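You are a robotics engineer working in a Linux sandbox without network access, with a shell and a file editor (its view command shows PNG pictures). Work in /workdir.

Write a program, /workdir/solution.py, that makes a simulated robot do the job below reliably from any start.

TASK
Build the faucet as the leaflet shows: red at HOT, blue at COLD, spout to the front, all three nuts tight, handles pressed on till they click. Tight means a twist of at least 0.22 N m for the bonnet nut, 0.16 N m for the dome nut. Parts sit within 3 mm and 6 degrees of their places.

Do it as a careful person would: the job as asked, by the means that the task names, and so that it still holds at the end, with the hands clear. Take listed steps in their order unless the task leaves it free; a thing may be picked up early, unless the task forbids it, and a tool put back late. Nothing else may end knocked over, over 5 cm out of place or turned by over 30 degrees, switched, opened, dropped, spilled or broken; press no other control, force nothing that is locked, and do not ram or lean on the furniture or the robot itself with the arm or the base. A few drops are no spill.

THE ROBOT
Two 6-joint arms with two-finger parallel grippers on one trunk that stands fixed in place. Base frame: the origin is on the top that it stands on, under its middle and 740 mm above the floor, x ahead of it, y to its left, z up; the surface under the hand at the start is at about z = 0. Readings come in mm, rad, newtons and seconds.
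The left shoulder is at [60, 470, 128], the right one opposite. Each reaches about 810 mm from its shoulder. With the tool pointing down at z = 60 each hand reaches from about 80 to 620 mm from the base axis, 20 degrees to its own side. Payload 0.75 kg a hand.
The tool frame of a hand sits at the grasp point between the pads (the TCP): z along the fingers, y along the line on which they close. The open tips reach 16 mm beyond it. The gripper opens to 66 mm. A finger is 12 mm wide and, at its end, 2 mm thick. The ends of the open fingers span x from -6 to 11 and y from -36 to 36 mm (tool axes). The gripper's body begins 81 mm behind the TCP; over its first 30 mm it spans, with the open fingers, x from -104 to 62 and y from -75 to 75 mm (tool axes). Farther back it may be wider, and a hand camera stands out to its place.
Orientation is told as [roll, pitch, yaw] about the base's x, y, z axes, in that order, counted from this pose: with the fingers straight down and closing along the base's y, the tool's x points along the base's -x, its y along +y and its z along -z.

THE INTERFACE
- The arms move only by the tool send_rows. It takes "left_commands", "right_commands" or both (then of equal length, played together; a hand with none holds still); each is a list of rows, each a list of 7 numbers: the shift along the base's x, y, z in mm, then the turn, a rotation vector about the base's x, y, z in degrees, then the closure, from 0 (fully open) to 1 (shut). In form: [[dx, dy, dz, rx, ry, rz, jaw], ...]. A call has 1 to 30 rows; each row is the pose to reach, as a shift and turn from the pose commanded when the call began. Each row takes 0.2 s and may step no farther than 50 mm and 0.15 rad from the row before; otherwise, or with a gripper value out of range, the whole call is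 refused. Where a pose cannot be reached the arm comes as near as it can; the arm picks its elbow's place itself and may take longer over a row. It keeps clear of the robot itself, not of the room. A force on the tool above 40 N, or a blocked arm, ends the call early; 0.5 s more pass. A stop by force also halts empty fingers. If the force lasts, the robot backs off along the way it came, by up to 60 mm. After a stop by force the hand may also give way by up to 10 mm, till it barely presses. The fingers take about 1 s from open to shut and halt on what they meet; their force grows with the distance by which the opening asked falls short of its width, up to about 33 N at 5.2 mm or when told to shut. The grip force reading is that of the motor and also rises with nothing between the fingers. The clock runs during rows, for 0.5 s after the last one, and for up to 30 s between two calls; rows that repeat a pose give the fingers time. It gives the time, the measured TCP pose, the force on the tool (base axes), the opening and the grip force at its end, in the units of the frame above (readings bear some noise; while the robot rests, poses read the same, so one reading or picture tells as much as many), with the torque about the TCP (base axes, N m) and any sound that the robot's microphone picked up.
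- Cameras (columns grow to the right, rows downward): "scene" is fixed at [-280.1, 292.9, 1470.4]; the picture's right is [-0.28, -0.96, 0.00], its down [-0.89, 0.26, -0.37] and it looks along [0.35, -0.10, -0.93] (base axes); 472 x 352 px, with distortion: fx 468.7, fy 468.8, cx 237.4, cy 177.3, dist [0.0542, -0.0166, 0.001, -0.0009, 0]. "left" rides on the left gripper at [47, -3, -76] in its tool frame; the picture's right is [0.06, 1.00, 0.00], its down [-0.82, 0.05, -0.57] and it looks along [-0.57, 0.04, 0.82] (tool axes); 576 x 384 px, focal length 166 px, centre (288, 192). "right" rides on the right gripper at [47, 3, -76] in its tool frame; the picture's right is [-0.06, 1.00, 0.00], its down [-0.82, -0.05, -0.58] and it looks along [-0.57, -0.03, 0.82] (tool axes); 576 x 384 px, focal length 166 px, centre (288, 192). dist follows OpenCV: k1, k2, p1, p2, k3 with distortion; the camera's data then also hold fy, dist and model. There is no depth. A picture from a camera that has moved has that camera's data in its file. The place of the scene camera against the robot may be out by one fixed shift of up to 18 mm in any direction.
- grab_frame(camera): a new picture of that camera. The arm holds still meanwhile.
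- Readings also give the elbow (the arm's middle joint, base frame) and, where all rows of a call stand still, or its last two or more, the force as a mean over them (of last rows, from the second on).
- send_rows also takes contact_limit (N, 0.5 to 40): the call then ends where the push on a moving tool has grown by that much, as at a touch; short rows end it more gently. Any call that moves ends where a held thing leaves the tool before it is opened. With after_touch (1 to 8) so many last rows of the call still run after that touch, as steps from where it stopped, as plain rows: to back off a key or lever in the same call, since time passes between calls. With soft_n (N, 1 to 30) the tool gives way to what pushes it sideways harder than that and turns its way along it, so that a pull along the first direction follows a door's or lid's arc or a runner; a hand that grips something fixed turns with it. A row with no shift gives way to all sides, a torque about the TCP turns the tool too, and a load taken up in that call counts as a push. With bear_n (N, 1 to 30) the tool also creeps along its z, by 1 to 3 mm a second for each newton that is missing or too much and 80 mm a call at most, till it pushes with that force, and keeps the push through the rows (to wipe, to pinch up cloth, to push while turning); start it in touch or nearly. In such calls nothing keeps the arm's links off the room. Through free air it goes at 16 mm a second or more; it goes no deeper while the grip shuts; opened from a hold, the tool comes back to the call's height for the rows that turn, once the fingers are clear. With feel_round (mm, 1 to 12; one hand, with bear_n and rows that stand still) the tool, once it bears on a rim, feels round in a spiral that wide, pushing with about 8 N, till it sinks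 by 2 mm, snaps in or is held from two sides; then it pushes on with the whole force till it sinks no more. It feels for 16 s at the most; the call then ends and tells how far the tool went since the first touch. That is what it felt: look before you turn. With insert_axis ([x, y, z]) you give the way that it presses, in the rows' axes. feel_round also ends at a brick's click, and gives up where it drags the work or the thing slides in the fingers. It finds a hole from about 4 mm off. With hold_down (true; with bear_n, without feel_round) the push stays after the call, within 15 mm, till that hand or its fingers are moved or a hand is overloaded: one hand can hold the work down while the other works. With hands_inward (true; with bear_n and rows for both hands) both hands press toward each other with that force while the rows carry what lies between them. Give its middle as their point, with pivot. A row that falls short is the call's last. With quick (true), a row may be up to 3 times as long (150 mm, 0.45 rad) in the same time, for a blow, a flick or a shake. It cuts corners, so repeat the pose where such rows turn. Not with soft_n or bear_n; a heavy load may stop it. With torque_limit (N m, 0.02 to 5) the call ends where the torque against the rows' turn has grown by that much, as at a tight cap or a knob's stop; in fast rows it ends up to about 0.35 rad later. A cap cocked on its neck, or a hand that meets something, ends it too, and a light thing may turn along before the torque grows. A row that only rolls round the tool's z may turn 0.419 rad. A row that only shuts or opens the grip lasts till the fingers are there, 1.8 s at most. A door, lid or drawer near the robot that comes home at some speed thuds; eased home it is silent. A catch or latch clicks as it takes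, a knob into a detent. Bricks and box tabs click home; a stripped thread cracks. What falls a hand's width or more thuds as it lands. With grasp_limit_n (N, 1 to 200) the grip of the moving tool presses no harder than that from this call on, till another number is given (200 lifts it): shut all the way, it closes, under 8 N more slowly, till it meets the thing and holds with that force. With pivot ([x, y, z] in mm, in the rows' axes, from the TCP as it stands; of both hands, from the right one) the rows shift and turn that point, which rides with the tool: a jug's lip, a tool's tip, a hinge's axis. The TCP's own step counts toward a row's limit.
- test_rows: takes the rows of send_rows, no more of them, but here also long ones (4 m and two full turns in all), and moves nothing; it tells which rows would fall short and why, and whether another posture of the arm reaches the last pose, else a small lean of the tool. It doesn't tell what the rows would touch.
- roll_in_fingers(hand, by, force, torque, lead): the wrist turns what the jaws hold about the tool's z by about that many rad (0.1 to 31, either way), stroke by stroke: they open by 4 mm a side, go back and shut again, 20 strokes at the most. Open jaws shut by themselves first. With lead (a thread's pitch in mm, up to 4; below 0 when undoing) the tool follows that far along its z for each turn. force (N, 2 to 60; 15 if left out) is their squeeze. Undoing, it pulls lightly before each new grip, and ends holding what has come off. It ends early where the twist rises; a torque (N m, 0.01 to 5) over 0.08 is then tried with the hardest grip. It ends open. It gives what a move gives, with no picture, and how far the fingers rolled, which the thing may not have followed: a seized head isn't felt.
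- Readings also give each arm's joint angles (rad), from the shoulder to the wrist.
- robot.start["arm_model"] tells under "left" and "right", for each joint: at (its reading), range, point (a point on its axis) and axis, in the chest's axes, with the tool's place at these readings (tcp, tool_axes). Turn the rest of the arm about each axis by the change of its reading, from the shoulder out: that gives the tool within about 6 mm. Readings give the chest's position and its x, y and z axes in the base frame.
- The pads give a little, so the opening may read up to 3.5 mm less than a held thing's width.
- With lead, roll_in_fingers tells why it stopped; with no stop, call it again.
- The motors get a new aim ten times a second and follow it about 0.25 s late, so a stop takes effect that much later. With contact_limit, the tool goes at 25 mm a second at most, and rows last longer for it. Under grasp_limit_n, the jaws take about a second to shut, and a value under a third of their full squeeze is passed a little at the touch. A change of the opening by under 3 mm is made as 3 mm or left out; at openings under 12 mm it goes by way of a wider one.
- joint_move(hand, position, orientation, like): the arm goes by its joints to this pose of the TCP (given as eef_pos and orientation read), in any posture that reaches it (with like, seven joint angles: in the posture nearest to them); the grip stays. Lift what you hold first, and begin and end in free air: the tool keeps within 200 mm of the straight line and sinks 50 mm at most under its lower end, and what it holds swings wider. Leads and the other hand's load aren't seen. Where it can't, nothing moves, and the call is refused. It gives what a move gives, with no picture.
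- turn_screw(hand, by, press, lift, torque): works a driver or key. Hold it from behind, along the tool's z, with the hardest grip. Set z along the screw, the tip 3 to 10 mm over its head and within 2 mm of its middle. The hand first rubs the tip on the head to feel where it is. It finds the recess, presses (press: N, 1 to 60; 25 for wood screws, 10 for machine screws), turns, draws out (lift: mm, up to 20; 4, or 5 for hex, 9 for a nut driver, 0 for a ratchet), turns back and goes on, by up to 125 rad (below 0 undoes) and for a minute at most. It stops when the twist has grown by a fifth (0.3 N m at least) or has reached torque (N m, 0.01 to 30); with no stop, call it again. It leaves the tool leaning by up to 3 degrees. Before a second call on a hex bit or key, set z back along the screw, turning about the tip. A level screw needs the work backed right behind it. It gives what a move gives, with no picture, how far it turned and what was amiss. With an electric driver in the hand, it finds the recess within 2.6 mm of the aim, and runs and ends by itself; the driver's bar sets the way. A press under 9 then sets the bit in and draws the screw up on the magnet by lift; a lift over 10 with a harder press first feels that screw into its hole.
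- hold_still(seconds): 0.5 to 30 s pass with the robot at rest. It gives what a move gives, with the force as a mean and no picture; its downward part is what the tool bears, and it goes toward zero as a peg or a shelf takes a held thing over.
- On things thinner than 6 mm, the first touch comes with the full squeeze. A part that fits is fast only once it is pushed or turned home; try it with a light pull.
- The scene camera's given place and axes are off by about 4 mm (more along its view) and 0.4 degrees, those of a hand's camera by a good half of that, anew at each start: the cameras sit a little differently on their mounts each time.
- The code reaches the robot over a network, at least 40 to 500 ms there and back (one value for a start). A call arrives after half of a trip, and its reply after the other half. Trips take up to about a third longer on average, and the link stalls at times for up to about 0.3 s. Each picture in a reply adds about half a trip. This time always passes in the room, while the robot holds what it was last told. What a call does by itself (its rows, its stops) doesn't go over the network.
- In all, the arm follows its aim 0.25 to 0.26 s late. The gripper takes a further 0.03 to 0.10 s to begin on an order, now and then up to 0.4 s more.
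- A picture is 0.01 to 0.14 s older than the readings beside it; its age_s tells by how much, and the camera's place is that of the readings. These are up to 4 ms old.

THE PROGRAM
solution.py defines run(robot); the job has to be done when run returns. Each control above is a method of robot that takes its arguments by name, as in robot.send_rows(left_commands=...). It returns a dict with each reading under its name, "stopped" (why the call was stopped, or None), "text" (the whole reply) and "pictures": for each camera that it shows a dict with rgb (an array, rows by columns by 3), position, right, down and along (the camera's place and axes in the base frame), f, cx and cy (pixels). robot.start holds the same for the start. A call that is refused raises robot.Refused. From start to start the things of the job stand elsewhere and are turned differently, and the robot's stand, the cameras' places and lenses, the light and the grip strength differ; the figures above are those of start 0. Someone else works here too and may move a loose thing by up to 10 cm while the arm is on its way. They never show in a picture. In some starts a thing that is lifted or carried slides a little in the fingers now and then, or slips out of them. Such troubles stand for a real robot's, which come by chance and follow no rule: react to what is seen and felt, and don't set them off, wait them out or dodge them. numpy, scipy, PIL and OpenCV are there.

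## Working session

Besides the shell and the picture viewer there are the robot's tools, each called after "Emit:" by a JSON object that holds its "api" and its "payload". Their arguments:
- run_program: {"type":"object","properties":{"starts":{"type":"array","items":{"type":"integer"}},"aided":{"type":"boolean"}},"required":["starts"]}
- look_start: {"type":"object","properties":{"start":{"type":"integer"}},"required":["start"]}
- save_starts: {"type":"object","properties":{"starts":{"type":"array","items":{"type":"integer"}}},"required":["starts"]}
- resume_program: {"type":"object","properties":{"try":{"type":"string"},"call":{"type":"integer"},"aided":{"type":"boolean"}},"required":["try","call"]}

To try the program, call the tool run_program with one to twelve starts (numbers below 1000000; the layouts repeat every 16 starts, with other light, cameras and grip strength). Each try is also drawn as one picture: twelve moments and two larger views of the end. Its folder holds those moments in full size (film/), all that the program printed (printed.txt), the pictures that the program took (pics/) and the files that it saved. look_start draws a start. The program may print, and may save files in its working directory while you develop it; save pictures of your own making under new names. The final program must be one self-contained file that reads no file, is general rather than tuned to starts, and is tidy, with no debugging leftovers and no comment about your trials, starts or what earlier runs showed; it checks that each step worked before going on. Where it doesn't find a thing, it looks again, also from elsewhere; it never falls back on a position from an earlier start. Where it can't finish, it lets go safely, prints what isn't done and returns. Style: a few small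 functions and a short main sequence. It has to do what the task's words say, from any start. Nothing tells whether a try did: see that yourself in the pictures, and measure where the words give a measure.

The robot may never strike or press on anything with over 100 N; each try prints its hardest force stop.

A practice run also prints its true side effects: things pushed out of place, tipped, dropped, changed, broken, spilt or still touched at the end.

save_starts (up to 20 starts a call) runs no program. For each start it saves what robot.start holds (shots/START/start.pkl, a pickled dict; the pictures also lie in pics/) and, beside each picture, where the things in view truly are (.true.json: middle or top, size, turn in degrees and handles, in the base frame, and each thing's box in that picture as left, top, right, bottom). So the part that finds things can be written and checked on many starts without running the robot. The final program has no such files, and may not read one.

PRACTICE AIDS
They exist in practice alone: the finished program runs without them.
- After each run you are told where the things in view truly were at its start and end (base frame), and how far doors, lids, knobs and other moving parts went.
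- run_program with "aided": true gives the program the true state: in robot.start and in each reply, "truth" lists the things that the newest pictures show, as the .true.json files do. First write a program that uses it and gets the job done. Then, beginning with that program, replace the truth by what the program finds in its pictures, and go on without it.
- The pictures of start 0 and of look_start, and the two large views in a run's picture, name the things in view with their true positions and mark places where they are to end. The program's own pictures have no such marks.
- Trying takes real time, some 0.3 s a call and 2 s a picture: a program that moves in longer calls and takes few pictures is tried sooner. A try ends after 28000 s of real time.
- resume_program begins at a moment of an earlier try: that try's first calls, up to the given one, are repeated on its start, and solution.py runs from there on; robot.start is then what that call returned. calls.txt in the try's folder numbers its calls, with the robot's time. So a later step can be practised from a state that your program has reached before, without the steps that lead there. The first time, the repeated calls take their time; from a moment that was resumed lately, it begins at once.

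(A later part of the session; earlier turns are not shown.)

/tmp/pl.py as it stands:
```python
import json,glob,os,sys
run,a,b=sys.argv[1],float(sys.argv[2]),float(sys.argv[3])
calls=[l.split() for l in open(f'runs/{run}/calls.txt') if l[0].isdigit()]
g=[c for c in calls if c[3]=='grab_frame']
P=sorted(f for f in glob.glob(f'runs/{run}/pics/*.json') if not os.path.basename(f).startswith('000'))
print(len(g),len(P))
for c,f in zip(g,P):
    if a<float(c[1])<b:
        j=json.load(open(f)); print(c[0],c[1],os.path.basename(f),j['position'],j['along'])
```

Emit:
{"api": "run_program", "payload": {"starts": [368,370,371,372,374,375,376,380,381,382,383,390]}}

```text
start 368: the program ran to its end; ended at 1692 s after 770 calls; force stops 0; side effects: none; picture: runs/041_start368/film.png
truly, at the start (base frame, mm): faucet base middle [120.0, 200.0, 63.0], turned 90.0 degrees; hot cartridge middle [197.0, 444.0, 24.0], turned 103.0 degrees; bell cover middle [280.0, 123.0, 14.0], turned 150.0 degrees; cold cartridge middle [267.0, 229.0, 24.0], turned -117.0 degrees; bell cover middle [363.0, 165.0, 14.0], turned -69.0 degrees; bearing ring middle [230.0, 490.0, 22.0], turned -102.0 degrees; swivel spout middle [338.0, 621.0, 16.0], turned -175.0 degrees; bonnet nut middle [144.0, -8.0, 8.0], turned -96.0 degrees; hot handle middle [449.0, -138.0, 13.0], turned -71.0 degrees; bonnet nut middle [337.0, -152.0, 8.0], turned -121.0 degrees; cold handle middle [355.0, -31.0, 13.0], turned -9.0 degrees; dome nut middle [534.0, -36.0, 11.0], turned -76.0 degrees; slotted lid middle [409.0, -513.0, 13.0], turned -88.0 degrees; mesh lid middle [409.0, -423.0, 13.0], turned -87.0 degrees; small-parts cup middle [389.0, -330.0, 50.0], turned -92.0 degrees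; carrier frame middle [259.0, -550.0, 18.0], turned -90.0 degrees
truly, at the end (base frame, mm): faucet base middle [114.0, 206.0, 63.0], turned 89.0 degrees; bell cover middle [115.0, 308.0, 74.0], turned 59.0 degrees; bell cover middle [113.0, 104.0, 74.0], turned 140.0 degrees; swivel spout middle [205.0, 206.0, 113.0], turned 90.0 degrees; hot handle middle [113.0, 105.0, 105.0], turned 179.0 degrees; cold handle middle [115.0, 308.0, 105.0], turned -91.0 degrees; dome nut middle [114.0, 206.0, 125.0], turned 157.0 degrees; small-parts cup middle [389.0, -330.0, 50.0], turned -92.0 degrees; faucet parts board middle [325.0, 505.0, 25.0], turned -102.0 degrees; mesh lid middle [409.0, -423.0, 13.0], turned -87.0 degrees; cutlery cup middle [249.0, -330.0, 50.0], turned -88.0 degrees; slotted lid middle [409.0, -513.0, 13.0], turned -88.0 degrees; carrier frame middle [259.0, -550.0, 18.0], turned -90.0 degrees; cutlery cup middle [389.0, -232.0, 50.0], turned -93.0 degrees; cutlery cup middle [249.0, -232.0, 50.0], turned -89.0 degrees; carrier leaflet middle [628.0, -550.0, 133.0], turned -90.0 degrees
Mishap with the bonnet nut: it is no longer where it was
The faucet is built.

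start 370: the program ran to its end; ended at 1408 s after 724 calls; force stops 0; side effects: none; picture: runs/041_start370/film.png
truly, at the start (base frame, mm): faucet base middle [113.0, 257.0, 63.0], turned 5.0 degrees; hot cartridge middle [204.0, 410.0, 36.0], turned 32.0 degrees; bell cover middle [270.0, 87.0, 14.0], turned 142.0 degrees; cold cartridge middle [481.0, 107.0, 24.0], turned 55.0 degrees; bell cover middle [171.0, 122.0, 14.0], turned 149.0 degrees; bearing ring middle [253.0, 403.0, 22.0], turned -96.0 degrees; swivel spout middle [339.0, 366.0, 39.0], turned 8.0 degrees; bonnet nut middle [338.0, -38.0, 8.0], turned 94.0 degrees; hot handle middle [451.0, -159.0, 13.0], turned -70.0 degrees; bonnet nut middle [136.0, -145.0, 8.0], turned 35.0 degrees; cold handle middle [428.0, -22.0, 13.0], turned -55.0 degrees; dome nut middle [543.0, -69.0, 11.0], turned -81.0 degrees; small-parts cup middle [389.0, -380.0, 50.0], turned -92.0 degrees; mesh lid middle [409.0, -473.0, 13.0], turned -87.0 degrees; slotted lid middle [409.0, -563.0, 13.0], turned -88.0 degrees; cutlery cup middle [249.0, -380.0, 50.0], turned -88.0 degrees
truly, at the end (base frame, mm): faucet base middle [113.0, 259.0, 63.0], turned 4.0 degrees; bell cover middle [215.0, 265.0, 74.0], turned 0.0 degrees; bell cover middle [12.0, 252.0, 74.0], turned 169.0 degrees; bearing ring middle [113.0, 259.0, 68.0], turned 166.0 degrees; swivel spout middle [119.0, 167.0, 113.0], turned 3.0 degrees; hot handle middle [12.0, 251.0, 105.0], turned 94.0 degrees; cold handle middle [215.0, 265.0, 105.0], turned 94.0 degrees; dome nut middle [113.0, 259.0, 125.0], turned -56.0 degrees; small-parts cup middle [389.0, -380.0, 50.0], turned -92.0 degrees; cutlery cup middle [249.0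, -380.0, 50.0], turned -88.0 degrees; faucet parts board middle [343.0, 430.0, 25.0], turned -96.0 degrees; mesh lid middle [409.0, -473.0, 13.0], turned -87.0 degrees; cutlery cup middle [389.0, -282.0, 50.0], turned -93.0 degrees; cutlery cup middle [249.0, -282.0, 50.0], turned -89.0 degrees; slotted lid middle [409.0, -563.0, 13.0], turned -88.0 degrees; carrier frame middle [259.0, -600.0, 18.0], turned -90.0 degrees
Mishap with the bonnet nut: it is no longer where it was
The faucet is built.

start 371: the program ran to its end; ended at 1518 s after 660 calls; force stops 0; side effects: none; picture: runs/041_start371/film.png
truly, at the start (base frame, mm): faucet base middle [367.0, 163.0, 63.0], turned -92.0 degrees; hot cartridge middle [129.0, 269.0, 24.0], turned -40.0 degrees; bell cover middle [112.0, 180.0, 14.0], turned -173.0 degrees; cold cartridge middle [491.0, 315.0, 24.0], turned 25.0 degrees; bell cover middle [233.0, 123.0, 14.0], turned -102.0 degrees; bearing ring middle [220.0, 398.0, 22.0], turned -87.0 degrees; swivel spout middle [315.0, 478.0, 57.0], turned -87.0 degrees; bonnet nut middle [166.0, -25.0, 8.0], turned -116.0 degrees; hot handle middle [423.0, -172.0, 13.0], turned 147.0 degrees; bonnet nut middle [250.0, -73.0, 8.0], turned -26.0 degrees; cold handle middle [340.0, -73.0, 13.0], turned -40.0 degrees; dome nut middle [482.0, -73.0, 11.0], turned -102.0 degrees; small-parts cup middle [389.0, -380.0, 50.0], turned -92.0 degrees; mesh lid middle [409.0, -473.0, 13.0], turned -87.0 degrees; slotted lid middle [409.0, -563.0, 13.0], turned -88.0 degrees; cutlery cup middle [249.0, -380.0, 50.0], turned -88.0 degrees
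truly, at the end (base frame, mm): faucet base middle [362.0, 165.0, 63.0], turned -92.0 degrees; bell cover middle [365.0, 267.0, 74.0], turned 50.0 degrees; bell cover middle [358.0, 63.0, 74.0], turned 151.0 degrees; swivel spout middle [270.0, 170.0, 113.0], turned -93.0 degrees; hot handle middle [365.0, 267.0, 105.0], turned 88.0 degrees; cold handle middle [359.0, 63.0, 105.0], turned -93.0 degrees; dome nut middle [362.0, 165.0, 125.0], turned 117.0 degrees; small-parts cup middle [389.0, -380.0, 50.0], turned -92.0 degrees; cutlery cup middle [249.0, -380.0, 50.0], turned -88.0 degrees; faucet parts board middle [308.0, 438.0, 25.0], turned -87.0 degrees; mesh lid middle [409.0, -473.0, 13.0], turned -87.0 degrees; cutlery cup middle [389.0, -282.0, 50.0], turned -93.0 degrees; cutlery cup middle [249.0, -282.0, 50.0], turned -89.0 degrees; slotted lid middle [409.0, -563.0, 13.0], turned -88.0 degrees; carrier frame middle [259.0, -600.0, 18.0], turned -90.0 degrees; carrier leaflet middle [628.0, -600.0, 133.0], turned -90.0 degrees
The faucet is built.

start 372: the program ran to its end; ended at 1443 s after 758 calls; force stops 0; side effects: none; picture: runs/041_start372/film.png
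truly, at the start (base frame, mm): faucet base middle [330.0, 147.0, 63.0], turned -96.0 degrees; hot cartridge middle [170.0, 150.0, 24.0], turned -38.0 degrees; bell cover middle [457.0, 190.0, 14.0], turned -5.0 degrees; cold cartridge middle [338.0, 313.0, 9.0], turned -109.0 degrees; bell cover middle [190.0, 13.0, 14.0], turned -44.0 degrees; bearing ring middle [273.0, 372.0, 22.0], turned -75.0 degrees; swivel spout middle [350.0, 470.0, 57.0], turned -75.0 degrees; bonnet nut middle [319.0, -42.0, 8.0], turned -94.0 degrees; hot handle middle [294.0, -157.0, 13.0], turned -76.0 degrees; bonnet nut middle [196.0, -77.0, 8.0], turned -60.0 degrees; cold handle middle [455.0, -56.0, 13.0], turned -111.0 degrees; dome nut middle [488.0, -141.0, 11.0], turned -117.0 degrees; small-parts cup middle [389.0, -380.0, 50.0], turned -92.0 degrees; mesh lid middle [409.0, -473.0, 13.0], turned -87.0 degrees; slotted lid middle [409.0, -563.0, 13.0], turned -88.0 degrees; cutlery cup middle [249.0, -380.0, 50.0], turned -88.0 degrees
truly, at the end (base frame, mm): faucet base middle [328.0, 148.0, 63.0], turned -96.0 degrees; bell cover middle [340.0, 250.0, 74.0], turned -70.0 degrees; bell cover middle [316.0, 46.0, 74.0], turned 40.0 degrees; swivel spout middle [237.0, 158.0, 113.0], turned -96.0 degrees; hot handle middle [340.0, 249.0, 105.0], turned -96.0 degrees; cold handle middle [316.0, 47.0, 105.0], turned -98.0 degrees; dome nut middle [328.0, 148.0, 125.0], turned 157.0 degrees; small-parts cup middle [389.0, -380.0, 50.0], turned -92.0 degrees; cutlery cup middle [249.0, -380.0, 50.0], turned -88.0 degrees; faucet parts board middle [351.0, 429.0, 25.0], turned -75.0 degrees; mesh lid middle [409.0, -473.0, 13.0], turned -87.0 degrees; cutlery cup middle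 [389.0, -282.0, 50.0], turned -93.0 degrees; cutlery cup middle [249.0, -282.0, 50.0], turned -89.0 degrees; slotted lid middle [409.0, -563.0, 13.0], turned -88.0 degrees; carrier frame middle [259.0, -600.0, 18.0], turned -90.0 degrees; carrier leaflet middle [628.0, -600.0, 133.0], turned -90.0 degrees
The faucet is built.

start 374: the program ran to its end; ended at 1512 s after 767 calls; force stops 0; side effects: none; picture: runs/041_start374/film.png
truly, at the start (base frame, mm): faucet base middle [396.0, 167.0, 63.0], turned 75.0 degrees; hot cartridge middle [461.0, 406.0, 36.0], turned -142.0 degrees; bell cover middle [210.0, 148.0, 14.0], turned -140.0 degrees; cold cartridge middle [176.0, 330.0, 24.0], turned 126.0 degrees; bell cover middle [113.0, 46.0, 14.0], turned -121.0 degrees; bearing ring middle [255.0, 443.0, 22.0], turned -99.0 degrees; swivel spout middle [364.0, 502.0, 57.0], turned -99.0 degrees; bonnet nut middle [233.0, 47.0, 8.0], turned -86.0 degrees; hot handle middle [469.0, -187.0, 13.0], turned -48.0 degrees; bonnet nut middle [199.0, -175.0, 8.0], turned -66.0 degrees; cold handle middle [311.0, -94.0, 13.0], turned 176.0 degrees; dome nut middle [522.0, -94.0, 11.0], turned -127.0 degrees; small-parts cup middle [389.0, -380.0, 50.0], turned -92.0 degrees; mesh lid middle [409.0, -473.0, 13.0], turned -87.0 degrees; slotted lid middle [409.0, -563.0, 13.0], turned -88.0 degrees; cutlery cup middle [249.0, -380.0, 50.0], turned -88.0 degrees
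truly, at the end (base frame, mm): faucet base middle [371.0, 181.0, 63.0], turned 78.0 degrees; bell cover middle [351.0, 82.0, 74.0], turned 135.0 degrees; bell cover middle [392.0, 280.0, 74.0], turned 61.0 degrees; swivel spout middle [461.0, 163.0, 113.0], turned 79.0 degrees; hot handle middle [350.0, 82.0, 105.0], turned 168.0 degrees; cold handle middle [392.0, 281.0, 105.0], turned 169.0 degrees; dome nut middle [371.0, 181.0, 125.0], turned 134.0 degrees; small-parts cup middle [389.0, -380.0, 50.0], turned -92.0 degrees; cutlery cup middle [249.0, -380.0, 50.0], turned -88.0 degrees; faucet parts board middle [349.0, 464.0, 25.0], turned -99.0 degrees; mesh lid middle [409.0, -473.0, 13.0], turned -87.0 degrees; cutlery cup middle [389.0, -282.0, 50.0], turned -93.0 degrees; cutlery cup middle [249.0, -282.0, 50.0], turned -89.0 degrees; slotted lid middle [409.0, -563.0, 13.0], turned -88.0 degrees; carrier frame middle [259.0, -600.0, 18.0], turned -90.0 degrees; carrier leaflet middle [628.0, -600.0, 133.0], turned -90.0 degrees
The faucet is built.

start 375: the program ran to its end; ended at 1885 s after 868 calls; force stops 0; side effects: none; picture: runs/041_start375/film.png
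truly, at the start (base frame, mm): faucet base middle [340.0, 119.0, 63.0], turned 96.0 degrees; hot cartridge middle [343.0, 510.0, 24.0], turned 21.0 degrees; bell cover middle [463.0, 8.0, 14.0], turned -2.0 degrees; cold cartridge middle [420.0, 353.0, 36.0], turned -153.0 degrees; bell cover middle [220.0, 45.0, 14.0], turned -107.0 degrees; bearing ring middle [226.0, 366.0, 22.0], turned -91.0 degrees; swivel spout middle [327.0, 439.0, 57.0], turned -91.0 degrees; bonnet nut middle [151.0, -8.0, 8.0], turned -99.0 degrees; hot handle middle [349.0, -213.0, 13.0], turned -104.0 degrees; bonnet nut middle [160.0, -86.0, 8.0], turned 32.0 degrees; cold handle middle [433.0, -144.0, 13.0], turned 0.0 degrees; dome nut middle [514.0, -186.0, 11.0], turned -94.0 degrees; small-parts cup middle [389.0, -430.0, 50.0], turned -92.0 degrees; mesh lid middle [409.0, -523.0, 13.0], turned -87.0 degrees; cutlery cup middle [389.0, -332.0, 50.0], turned -93.0 degrees; cutlery cup middle [249.0, -430.0, 50.0], turned -88.0 degrees
truly, at the end (base frame, mm): faucet base middle [332.0, 122.0, 63.0], turned 96.0 degrees; bell cover middle [322.0, 224.0, 74.0], turned -70.0 degrees; bell cover middle [342.0, 22.0, 74.0], turned 141.0 degrees; bearing ring middle [331.0, 122.0, 68.0], turned 113.0 degrees; swivel spout middle [423.0, 133.0, 113.0], turned 97.0 degrees; hot handle middle [342.0, 22.0, 105.0], turned 6.0 degrees; cold handle middle [322.0, 223.0, 105.0], turned 96.0 degrees; dome nut middle [332.0, 122.0, 125.0], turned 18.0 degrees; small-parts cup middle [389.0, -430.0, 50.0], turned -92.0 degrees; cutlery cup middle [249.0, -430.0, 50.0], turned -88.0 degrees; cutlery cup middle [389.0, -332.0, 50.0], turned -93.0 degrees; faucet parts board middle [317.0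, 399.0, 25.0], turned -91.0 degrees; cutlery cup middle [249.0, -332.0, 50.0], turned -89.0 degrees; mesh lid middle [409.0, -523.0, 13.0], turned -87.0 degrees; slotted lid middle [409.0, -613.0, 13.0], turned -88.0 degrees; carrier frame middle [259.0, -650.0, 18.0], turned -90.0 degrees
Mishap with the dome nut: it does not go on
The faucet is built.

start 376: the program ran to its end; ended at 1450 s after 723 calls; force stops 0; side effects: none; picture: runs/041_start376/film.png
truly, at the start (base frame, mm): faucet base middle [373.0, 169.0, 63.0], turned -91.0 degrees; hot cartridge middle [472.0, 110.0, 24.0], turned -72.0 degrees; bell cover middle [219.0, 49.0, 14.0], turned 135.0 degrees; cold cartridge middle [476.0, 222.0, 24.0], turned 76.0 degrees; bell cover middle [635.0, -152.0, 14.0], turned -39.0 degrees; bearing ring middle [239.0, 439.0, 22.0], turned -96.0 degrees; swivel spout middle [345.0, 504.0, 57.0], turned -96.0 degrees; bonnet nut middle [295.0, -39.0, 8.0], turned -116.0 degrees; hot handle middle [330.0, -170.0, 13.0], turned -96.0 degrees; bonnet nut middle [171.0, -144.0, 8.0], turned -84.0 degrees; cold handle middle [381.0, -69.0, 13.0], turned -39.0 degrees; dome nut middle [471.0, -94.0, 11.0], turned -81.0 degrees; small-parts cup middle [389.0, -380.0, 50.0], turned -92.0 degrees; mesh lid middle [409.0, -473.0, 13.0], turned -87.0 degrees; slotted lid middle [409.0, -563.0, 13.0], turned -88.0 degrees; cutlery cup middle [249.0, -380.0, 50.0], turned -88.0 degrees
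truly, at the end (base frame, mm): faucet base middle [369.0, 169.0, 63.0], turned -92.0 degrees; bell cover middle [372.0, 269.0, 74.0], turned -167.0 degrees; bell cover middle [365.0, 66.0, 74.0], turned -28.0 degrees; swivel spout middle [277.0, 172.0, 113.0], turned -92.0 degrees; hot handle middle [372.0, 270.0, 105.0], turned 179.0 degrees; cold handle middle [366.0, 67.0, 105.0], turned 88.0 degrees; dome nut middle [369.0, 169.0, 125.0], turned 36.0 degrees; small-parts cup middle [389.0, -380.0, 50.0], turned -92.0 degrees; cutlery cup middle [249.0, -380.0, 50.0], turned -88.0 degrees; faucet parts board middle [331.0, 465.0, 25.0], turned -96.0 degrees; mesh lid middle [409.0, -473.0, 13.0], turned -87.0 degrees; cutlery cup middle [389.0, -282.0, 50.0], turned -93.0 degrees; cutlery cup middle [249.0, -282.0, 50.0], turned -89.0 degrees; slotted lid middle [409.0, -563.0, 13.0], turned -88.0 degrees; carrier frame middle [259.0, -600.0, 18.0], turned -90.0 degrees; carrier leaflet middle [628.0, -600.0, 133.0], turned -90.0 degrees
The faucet is built.

start 380: the program ran to its end; ended at 1403 s after 715 calls; force stops 0; side effects: none; picture: runs/041_start380/film.png
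truly, at the start (base frame, mm): faucet base middle [355.0, 169.0, 63.0], turned -91.0 degrees; hot cartridge middle [263.0, 300.0, 24.0], turned 140.0 degrees; bell cover middle [479.0, 3.0, 14.0], turned -60.0 degrees; cold cartridge middle [205.0, 190.0, 24.0], turned 106.0 degrees; bell cover middle [184.0, 61.0, 14.0], turned -105.0 degrees; bearing ring middle [234.0, 408.0, 22.0], turned -97.0 degrees; swivel spout middle [341.0, 470.0, 57.0], turned -97.0 degrees; bonnet nut middle [174.0, -103.0, 8.0], turned 0.0 degrees; hot handle middle [375.0, -192.0, 13.0], turned -74.0 degrees; bonnet nut middle [295.0, -152.0, 8.0], turned -116.0 degrees; cold handle middle [318.0, -56.0, 13.0], turned 138.0 degrees; dome nut middle [525.0, -111.0, 11.0], turned -91.0 degrees; small-parts cup middle [389.0, -380.0, 50.0], turned -92.0 degrees; mesh lid middle [409.0, -473.0, 13.0], turned -87.0 degrees; slotted lid middle [409.0, -563.0, 13.0], turned -88.0 degrees; cutlery cup middle [249.0, -380.0, 50.0], turned -88.0 degrees
truly, at the end (base frame, mm): faucet base middle [348.0, 170.0, 63.0], turned -93.0 degrees; bell cover middle [344.0, 68.0, 74.0], turned 28.0 degrees; bell cover middle [353.0, 272.0, 74.0], turned -3.0 degrees; swivel spout middle [257.0, 175.0, 113.0], turned -93.0 degrees; hot handle middle [353.0, 272.0, 105.0], turned -94.0 degrees; cold handle middle [344.0, 69.0, 105.0], turned -92.0 degrees; dome nut middle [348.0, 170.0, 125.0], turned 103.0 degrees; small-parts cup middle [389.0, -380.0, 50.0], turned -92.0 degrees; cutlery cup middle [249.0, -380.0, 50.0], turned -88.0 degrees; faucet parts board middle [326.0, 432.0, 25.0], turned -97.0 degrees; mesh lid middle [409.0, -473.0, 13.0], turned -87.0 degrees; cutlery cup middle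 [389.0, -282.0, 50.0], turned -93.0 degrees; cutlery cup middle [249.0, -282.0, 50.0], turned -89.0 degrees; slotted lid middle [409.0, -563.0, 13.0], turned -88.0 degrees; carrier frame middle [259.0, -600.0, 18.0], turned -90.0 degrees; carrier leaflet middle [628.0, -600.0, 133.0], turned -90.0 degrees
Mishap with the hot handle: stopped in row 8 (right hand): the held thing left the tool; the commanded pose is now the measured one
Mishap with the hot handle: it is no longer where it was
The faucet is built.

start 381: the program ran to its end; ended at 1311 s after 701 calls; force stops 0; side effects: none; picture: runs/041_start381/film.png
truly, at the start (base frame, mm): faucet base middle [367.0, 176.0, 63.0], turned -91.0 degrees; hot cartridge middle [266.0, 157.0, 24.0], turned -101.0 degrees; bell cover middle [121.0, 3.0, 14.0], turned -2.0 degrees; cold cartridge middle [185.0, 165.0, 24.0], turned 99.0 degrees; bell cover middle [479.0, -5.0, 14.0], turned 93.0 degrees; bearing ring middle [246.0, 406.0, 22.0], turned -93.0 degrees; swivel spout middle [349.0, 476.0, 57.0], turned -93.0 degrees; bonnet nut middle [191.0, -5.0, 8.0], turned -84.0 degrees; hot handle middle [376.0, -173.0, 13.0], turned -66.0 degrees; bonnet nut middle [85.0, -102.0, 8.0], turned -97.0 degrees; cold handle middle [338.0, -70.0, 13.0], turned -41.0 degrees; dome nut middle [473.0, -148.0, 11.0], turned -102.0 degrees; small-parts cup middle [389.0, -380.0, 50.0], turned -92.0 degrees; mesh lid middle [409.0, -473.0, 13.0], turned -87.0 degrees; slotted lid middle [409.0, -563.0, 13.0], turned -88.0 degrees; cutlery cup middle [249.0, -380.0, 50.0], turned -88.0 degrees
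truly, at the end (base frame, mm): faucet base middle [359.0, 178.0, 63.0], turned -94.0 degrees; bell cover middle [366.0, 280.0, 74.0], turned -82.0 degrees; bell cover middle [352.0, 77.0, 74.0], turned -164.0 degrees; swivel spout middle [268.0, 184.0, 113.0], turned -94.0 degrees; hot handle middle [367.0, 280.0, 105.0], turned -94.0 degrees; cold handle middle [352.0, 77.0, 105.0], turned 85.0 degrees; dome nut middle [359.0, 178.0, 125.0], turned 83.0 degrees; small-parts cup middle [389.0, -380.0, 50.0], turned -92.0 degrees; cutlery cup middle [249.0, -380.0, 50.0], turned -88.0 degrees; faucet parts board middle [337.0, 437.0, 25.0], turned -93.0 degrees; mesh lid middle [409.0, -473.0, 13.0], turned -87.0 degrees; cutlery cup middle [389.0, -282.0, 50.0], turned -93.0 degrees; cutlery cup middle [249.0, -282.0, 50.0], turned -89.0 degrees; slotted lid middle [409.0, -563.0, 13.0], turned -88.0 degrees; carrier frame middle [259.0, -600.0, 18.0], turned -90.0 degrees; carrier leaflet middle [628.0, -600.0, 133.0], turned -90.0 degrees
Mishap with the bell cover: stopped in row 6 (left hand): the held thing left the tool; the commanded pose is now the measured one
The faucet is built.

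start 382: the program ran to its end; ended at 1647 s after 754 calls; force stops 0; side effects: none; picture: runs/041_start382/film.png
truly, at the start (base frame, mm): faucet base middle [274.0, 179.0, 63.0], turned 97.0 degrees; hot cartridge middle [403.0, 135.0, 24.0], turned 82.0 degrees; bell cover middle [503.0, -188.0, 14.0], turned 121.0 degrees; cold cartridge middle [491.0, 420.0, 16.0], turned -82.0 degrees; bell cover middle [406.0, 53.0, 14.0], turned -23.0 degrees; bearing ring middle [236.0, 405.0, 22.0], turned -86.0 degrees; swivel spout middle [330.0, 486.0, 57.0], turned -86.0 degrees; bonnet nut middle [233.0, -94.0, 8.0], turned -68.0 degrees; hot handle middle [360.0, -178.0, 13.0], turned -74.0 degrees; bonnet nut middle [220.0, -206.0, 8.0], turned 40.0 degrees; cold handle middle [362.0, -61.0, 13.0], turned -9.0 degrees; dome nut middle [501.0, -77.0, 11.0], turned -88.0 degrees; small-parts cup middle [389.0, -380.0, 50.0], turned -92.0 degrees; mesh lid middle [409.0, -473.0, 13.0], turned -87.0 degrees; slotted lid middle [409.0, -563.0, 13.0], turned -88.0 degrees; cutlery cup middle [249.0, -380.0, 50.0], turned -88.0 degrees
truly, at the end (base frame, mm): faucet base middle [267.0, 181.0, 63.0], turned 96.0 degrees; bell cover middle [255.0, 282.0, 74.0], turned 7.0 degrees; bell cover middle [277.0, 81.0, 74.0], turned -137.0 degrees; swivel spout middle [358.0, 191.0, 113.0], turned 96.0 degrees; hot handle middle [277.0, 80.0, 105.0], turned 6.0 degrees; cold handle middle [256.0, 282.0, 105.0], turned -84.0 degrees; dome nut middle [267.0, 181.0, 125.0], turned -157.0 degrees; small-parts cup middle [389.0, -380.0, 50.0], turned -92.0 degrees; cutlery cup middle [249.0, -380.0, 50.0], turned -88.0 degrees; faucet parts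 board middle [323.0, 445.0, 25.0], turned -86.0 degrees; mesh lid middle [409.0, -473.0, 13.0], turned -87.0 degrees; cutlery cup middle [389.0, -282.0, 50.0], turned -93.0 degrees; cutlery cup middle [249.0, -282.0, 50.0], turned -89.0 degrees; slotted lid middle [409.0, -563.0, 13.0], turned -88.0 degrees; carrier frame middle [259.0, -600.0, 18.0], turned -90.0 degrees; carrier leaflet middle [628.0, -600.0, 133.0], turned -90.0 degrees
The faucet is built.

start 383: the program ran to its end; ended at 1746 s after 767 calls; force stops 0; side effects: none; picture: runs/041_start383/film.png
truly, at the start (base frame, mm): faucet base middle [222.0, 56.0, 63.0], turned -179.0 degrees; hot cartridge middle [348.0, 210.0, 24.0], turned 17.0 degrees; bell cover middle [431.0, 147.0, 14.0], turned -153.0 degrees; cold cartridge middle [210.0, 485.0, 36.0], turned -12.0 degrees; bell cover middle [79.0, -88.0, 14.0], turned -142.0 degrees; bearing ring middle [254.0, 390.0, 22.0], turned -90.0 degrees; swivel spout middle [326.0, 580.0, 16.0], turned -161.0 degrees; bonnet nut middle [237.0, -48.0, 8.0], turned 165.0 degrees; hot handle middle [458.0, -185.0, 13.0], turned -75.0 degrees; bonnet nut middle [243.0, -196.0, 8.0], turned -97.0 degrees; cold handle middle [370.0, -66.0, 13.0], turned -45.0 degrees; dome nut middle [550.0, -135.0, 11.0], turned -61.0 degrees; small-parts cup middle [389.0, -380.0, 50.0], turned -92.0 degrees; mesh lid middle [409.0, -473.0, 13.0], turned -87.0 degrees; slotted lid middle [409.0, -563.0, 13.0], turned -88.0 degrees; cutlery cup middle [249.0, -380.0, 50.0], turned -88.0 degrees
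truly, at the end (base frame, mm): faucet base middle [222.0, 53.0, 63.0], turned -176.0 degrees; bell cover middle [323.0, 59.0, 74.0], turned -136.0 degrees; bell cover middle [121.0, 45.0, 74.0], turned -138.0 degrees; swivel spout middle [216.0, 144.0, 113.0], turned -176.0 degrees; hot handle middle [323.0, 60.0, 105.0], turned 94.0 degrees; cold handle middle [120.0, 46.0, 105.0], turned -85.0 degrees; dome nut middle [222.0, 53.0, 125.0], turned -18.0 degrees; small-parts cup middle [389.0, -380.0, 50.0], turned -92.0 degrees; cutlery cup middle [249.0, -380.0, 50.0], turned -88.0 degrees; faucet parts board middle [344.0, 425.0, 25.0], turned -90.0 degrees; mesh lid middle [409.0, -473.0, 13.0], turned -87.0 degrees; cutlery cup middle [389.0, -282.0, 50.0], turned -93.0 degrees; cutlery cup middle [249.0, -282.0, 50.0], turned -89.0 degrees; slotted lid middle [409.0, -563.0, 13.0], turned -88.0 degrees; carrier frame middle [259.0, -600.0, 18.0], turned -90.0 degrees; carrier leaflet middle [628.0, -600.0, 133.0], turned -90.0 degrees
The faucet is built.

start 390: the program ran to its end; ended at 1425 s after 763 calls; force stops 0; side effects: none; picture: runs/041_start390/film.png
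truly, at the start (base frame, mm): faucet base middle [396.0, 167.0, 63.0], turned 75.0 degrees; hot cartridge middle [461.0, 406.0, 36.0], turned -142.0 degrees; bell cover middle [210.0, 148.0, 14.0], turned -140.0 degrees; cold cartridge middle [176.0, 330.0, 24.0], turned 126.0 degrees; bell cover middle [113.0, 46.0, 14.0], turned -121.0 degrees; bearing ring middle [255.0, 443.0, 22.0], turned -99.0 degrees; swivel spout middle [364.0, 502.0, 57.0], turned -99.0 degrees; bonnet nut middle [233.0, 47.0, 8.0], turned -86.0 degrees; hot handle middle [469.0, -187.0, 13.0], turned -48.0 degrees; bonnet nut middle [199.0, -175.0, 8.0], turned -66.0 degrees; cold handle middle [311.0, -94.0, 13.0], turned 176.0 degrees; dome nut middle [522.0, -94.0, 11.0], turned -127.0 degrees; small-parts cup middle [389.0, -380.0, 50.0], turned -92.0 degrees; mesh lid middle [409.0, -473.0, 13.0], turned -87.0 degrees; slotted lid middle [409.0, -563.0, 13.0], turned -88.0 degrees; cutlery cup middle [249.0, -380.0, 50.0], turned -88.0 degrees
truly, at the end (base frame, mm): faucet base middle [372.0, 183.0, 63.0], turned 78.0 degrees; bell cover middle [352.0, 83.0, 74.0], turned 164.0 degrees; bell cover middle [395.0, 281.0, 74.0], turned 61.0 degrees; swivel spout middle [462.0, 164.0, 113.0], turned 79.0 degrees; hot handle middle [351.0, 83.0, 105.0], turned 77.0 degrees; cold handle middle [394.0, 282.0, 105.0], turned 169.0 degrees; dome nut middle [372.0, 183.0, 125.0], turned 75.0 degrees; small-parts cup middle [389.0, -380.0, 50.0], turned -92.0 degrees; cutlery cup middle [249.0, -380.0, 50.0], turned -88.0 degrees; faucet parts board middle [348.0, 464.0, 25.0], turned -99.0 degrees; mesh lid middle [409.0, -473.0, 13.0], turned -87.0 degrees; cutlery cup middle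 [389.0, -282.0, 50.0], turned -93.0 degrees; cutlery cup middle [249.0, -282.0, 50.0], turned -89.0 degrees; slotted lid middle [409.0, -563.0, 13.0], turned -88.0 degrees; carrier frame middle [259.0, -600.0, 18.0], turned -90.0 degrees; carrier leaflet middle [628.0, -600.0, 133.0], turned -90.0 degrees
The faucet is built.
```

```bash
cd /workdir && cmp solution.py runs/041_start390/solution.py && echo same; python3 - <<'EOF'
import cv2,numpy as np,glob
ims=[]
for s in (368,370,371,372,374,375,376,380,381,382,383,390):
    d=f'runs/041_start{s}'
    f=sorted(glob.glob(d+'/pics/*.png'),key=lambda p:int(p.split('/')[-1].split('_')[0]))[-1]
    im=cv2.resize(cv2.imread(f),(432,288)); cv2.putText(im,str(s),(5,25),0,.9,(0,255,255),2); ims.append(im)
cv2.imwrite('v/end.png',np.vstack([np.hstack(ims[i:i+3]) for i in range(0,12,3)]))
EOF
cat runs/041_start375/printed.txt; ./py /tmp/pl.py 041_start375 1050 1560 | awk '{print $1,$2,$3,$4,$5,$6}' | head -70
```

```text
same
Mishap with the dome nut: it does not go on
The faucet is built.
191 191    
468 1057.3 519_left.json [300.6, 146.2, 223.4]
474 1064.6 525_left.json [300.6, 149.5, 202.4]
477 1067.9 528_left.json [301.3, 149.1, 199.7]
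487 1082.4 539_left.json [300.9, 148.7, 159.4]
492 1089.7 544_left.json [260.6, 183.2, 230.3]
494 1095.4 546_left.json [294.5, 436.5, 177.8]
496 1097.8 548_left.json [295.0, 437.2, 149.4]
501 1106.2 553_left.json [297.1, 437.1, 178.3]
504 1116.2 556_left.json [447.3, 126.8, 260.5]
507 1120.5 559_left.json [443.2, 126.9, 242.7]
509 1123.4 561_left.json [442.9, 127.2, 239.4]
511 1126.2 563_left.json [442.9, 127.0, 238.3]
513 1129.0 565_left.json [442.6, 126.8, 237.5]
515 1131.7 567_left.json [443.4, 126.4, 230.7]
517 1134.7 570_left.json [443.0, 125.9, 227.8]
519 1137.7 572_left.json [442.4, 126.6, 222.8]
521 1140.7 574_left.json [442.1, 126.6, 216.2]
522 1142.0 575_left.json [442.1, 126.6, 215.9]
527 1150.0 580_left.json [423.6, 110.8, 242.1]
547 1184.2 600_left.json [420.7, 135.7, 241.1]
550 1206.2 604_right.json [517.3, -232.6, 155.4]
552 1208.3 606_right.json [519.1, -231.5, 128.2]
560 1219.2 614_right.json [517.8, -229.7, 131.1]
562 1226.8 616_right.json [132.4, -16.4, 127.8]
573 1251.7 627_left.json [107.6, -16.6, 147.8]
575 1253.8 629_left.json [109.2, -17.9, 120.0]
581 1262.4 635_left.json [110.4, -16.9, 129.7]
584 1271.5 639_left.json [377.8, 106.4, 240.5]
590 1278.6 645_left.json [375.2, 107.5, 230.8]
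595 1284.1 650_left.json [376.5, 106.9, 232.2]
599 1289.0 654_left.json [377.8, 106.8, 225.9]
601 1291.4 656_left.json [377.6, 107.2, 242.5]
603 1293.5 658_left.json [375.9, 107.3, 229.7]
606 1296.6 661_left.json [376.7, 106.6, 231.2]
613 1310.2 668_left.json [376.5, 107.1, 225.0]
615 1312.7 670_left.json [376.5, 107.5, 239.7]
619 1317.2 674_left.json [377.6, 107.1, 230.4]
621 1319.0 676_left.json [376.9, 106.4, 228.6]
628 1332.5 683_left.json [378.6, 106.1, 224.8]
630 1334.9 685_left.json [377.3, 106.4, 237.6]
632 1337.0 687_left.json [377.5, 106.1, 227.5]
639 1350.3 695_left.json [379.8, 106.2, 224.3]
642 1355.0 698_left.json [378.0, 105.8, 268.0]
644 1365.9 700_left.json [198.6, 98.3, 139.8]
653 1385.5 709_left.json [119.4, 145.0, 148.0]
655 1387.6 711_left.json [116.1, 150.4, 118.4]
660 1394.9 716_left.json [111.9, 150.3, 131.4]
662 1401.0 718_left.json [290.4, 83.5, 239.3]
665 1404.4 721_left.json [288.2, 82.1, 224.2]
672 1418.0 729_left.json [285.6, 82.5, 217.8]
677 1425.0 734_left.json [241.4, 65.4, 281.1]
680 1431.0 737_left.json [345.2, 70.6, 260.8]
689 1459.5 746_left.json [344.2, 70.2, 218.7]
698 1487.9 756_left.json [342.9, 71.0, 216.7]
708 1517.8 766_left.json [342.7, 71.4, 216.0]
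719 1549.0 777_left.json [342.6, 71.8, 213.4]
```

View /workdir/v/end.png

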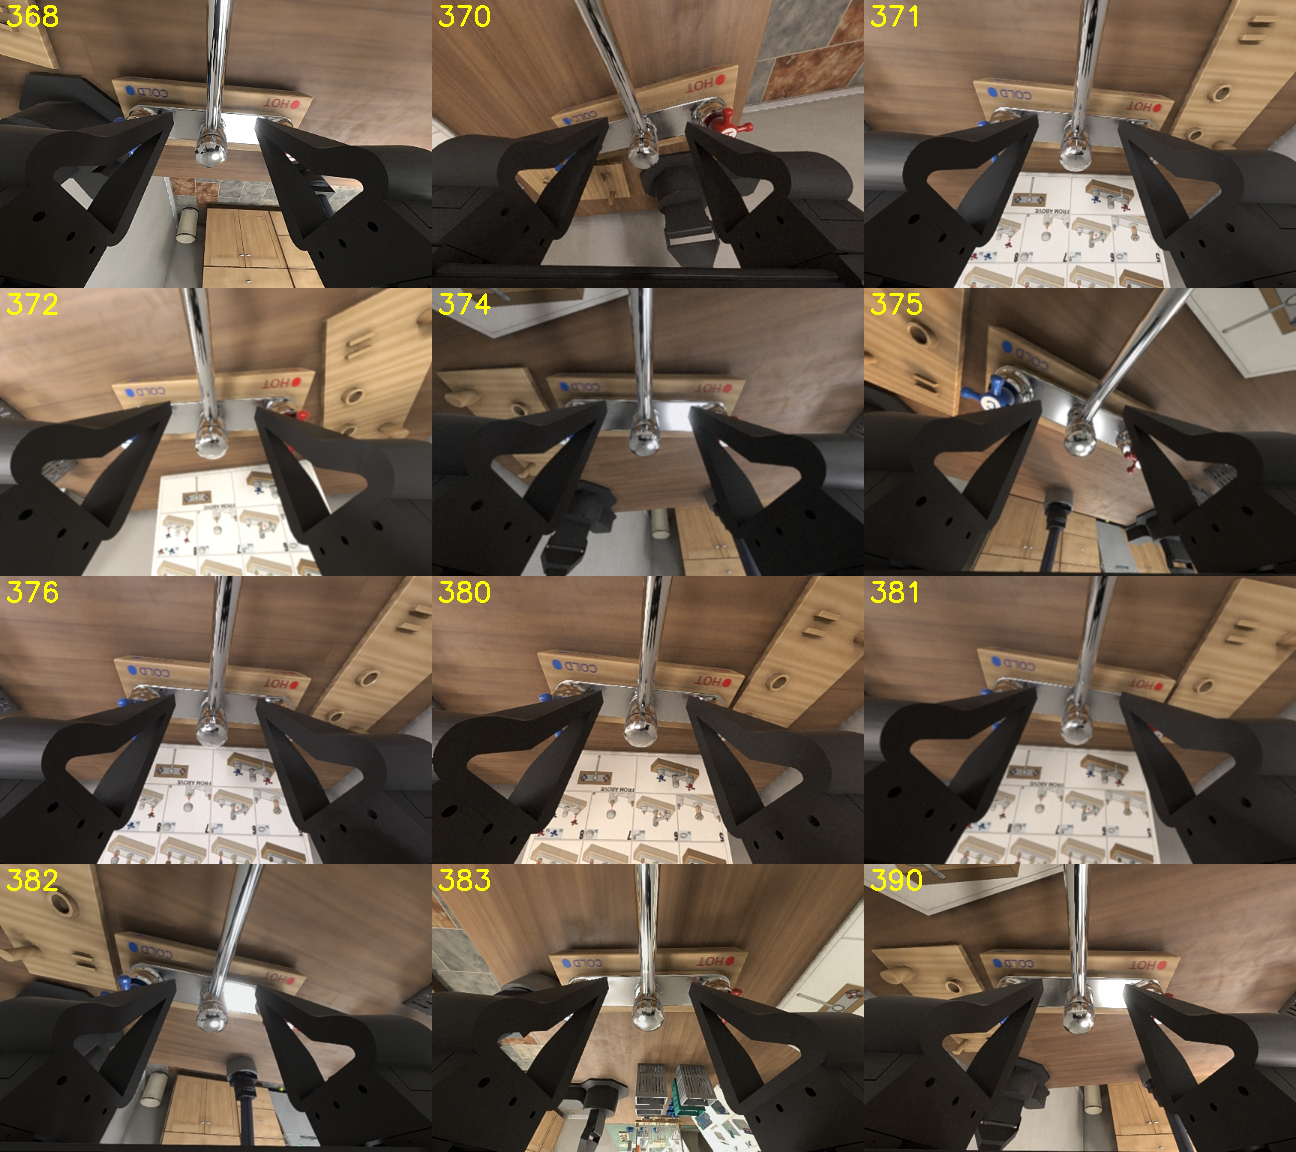

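View /workdir/runs/041_start375/film.png

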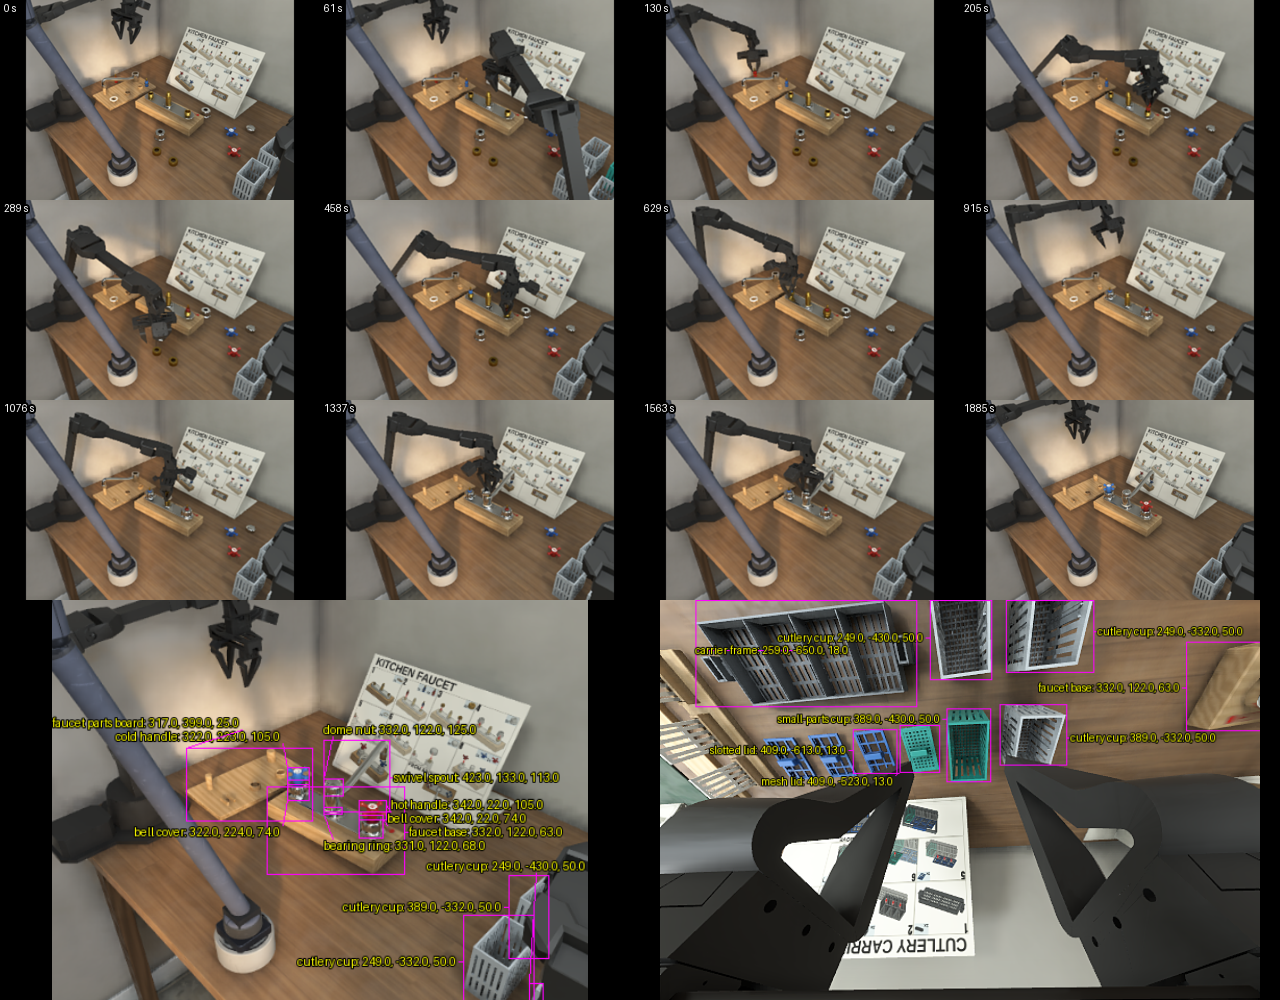

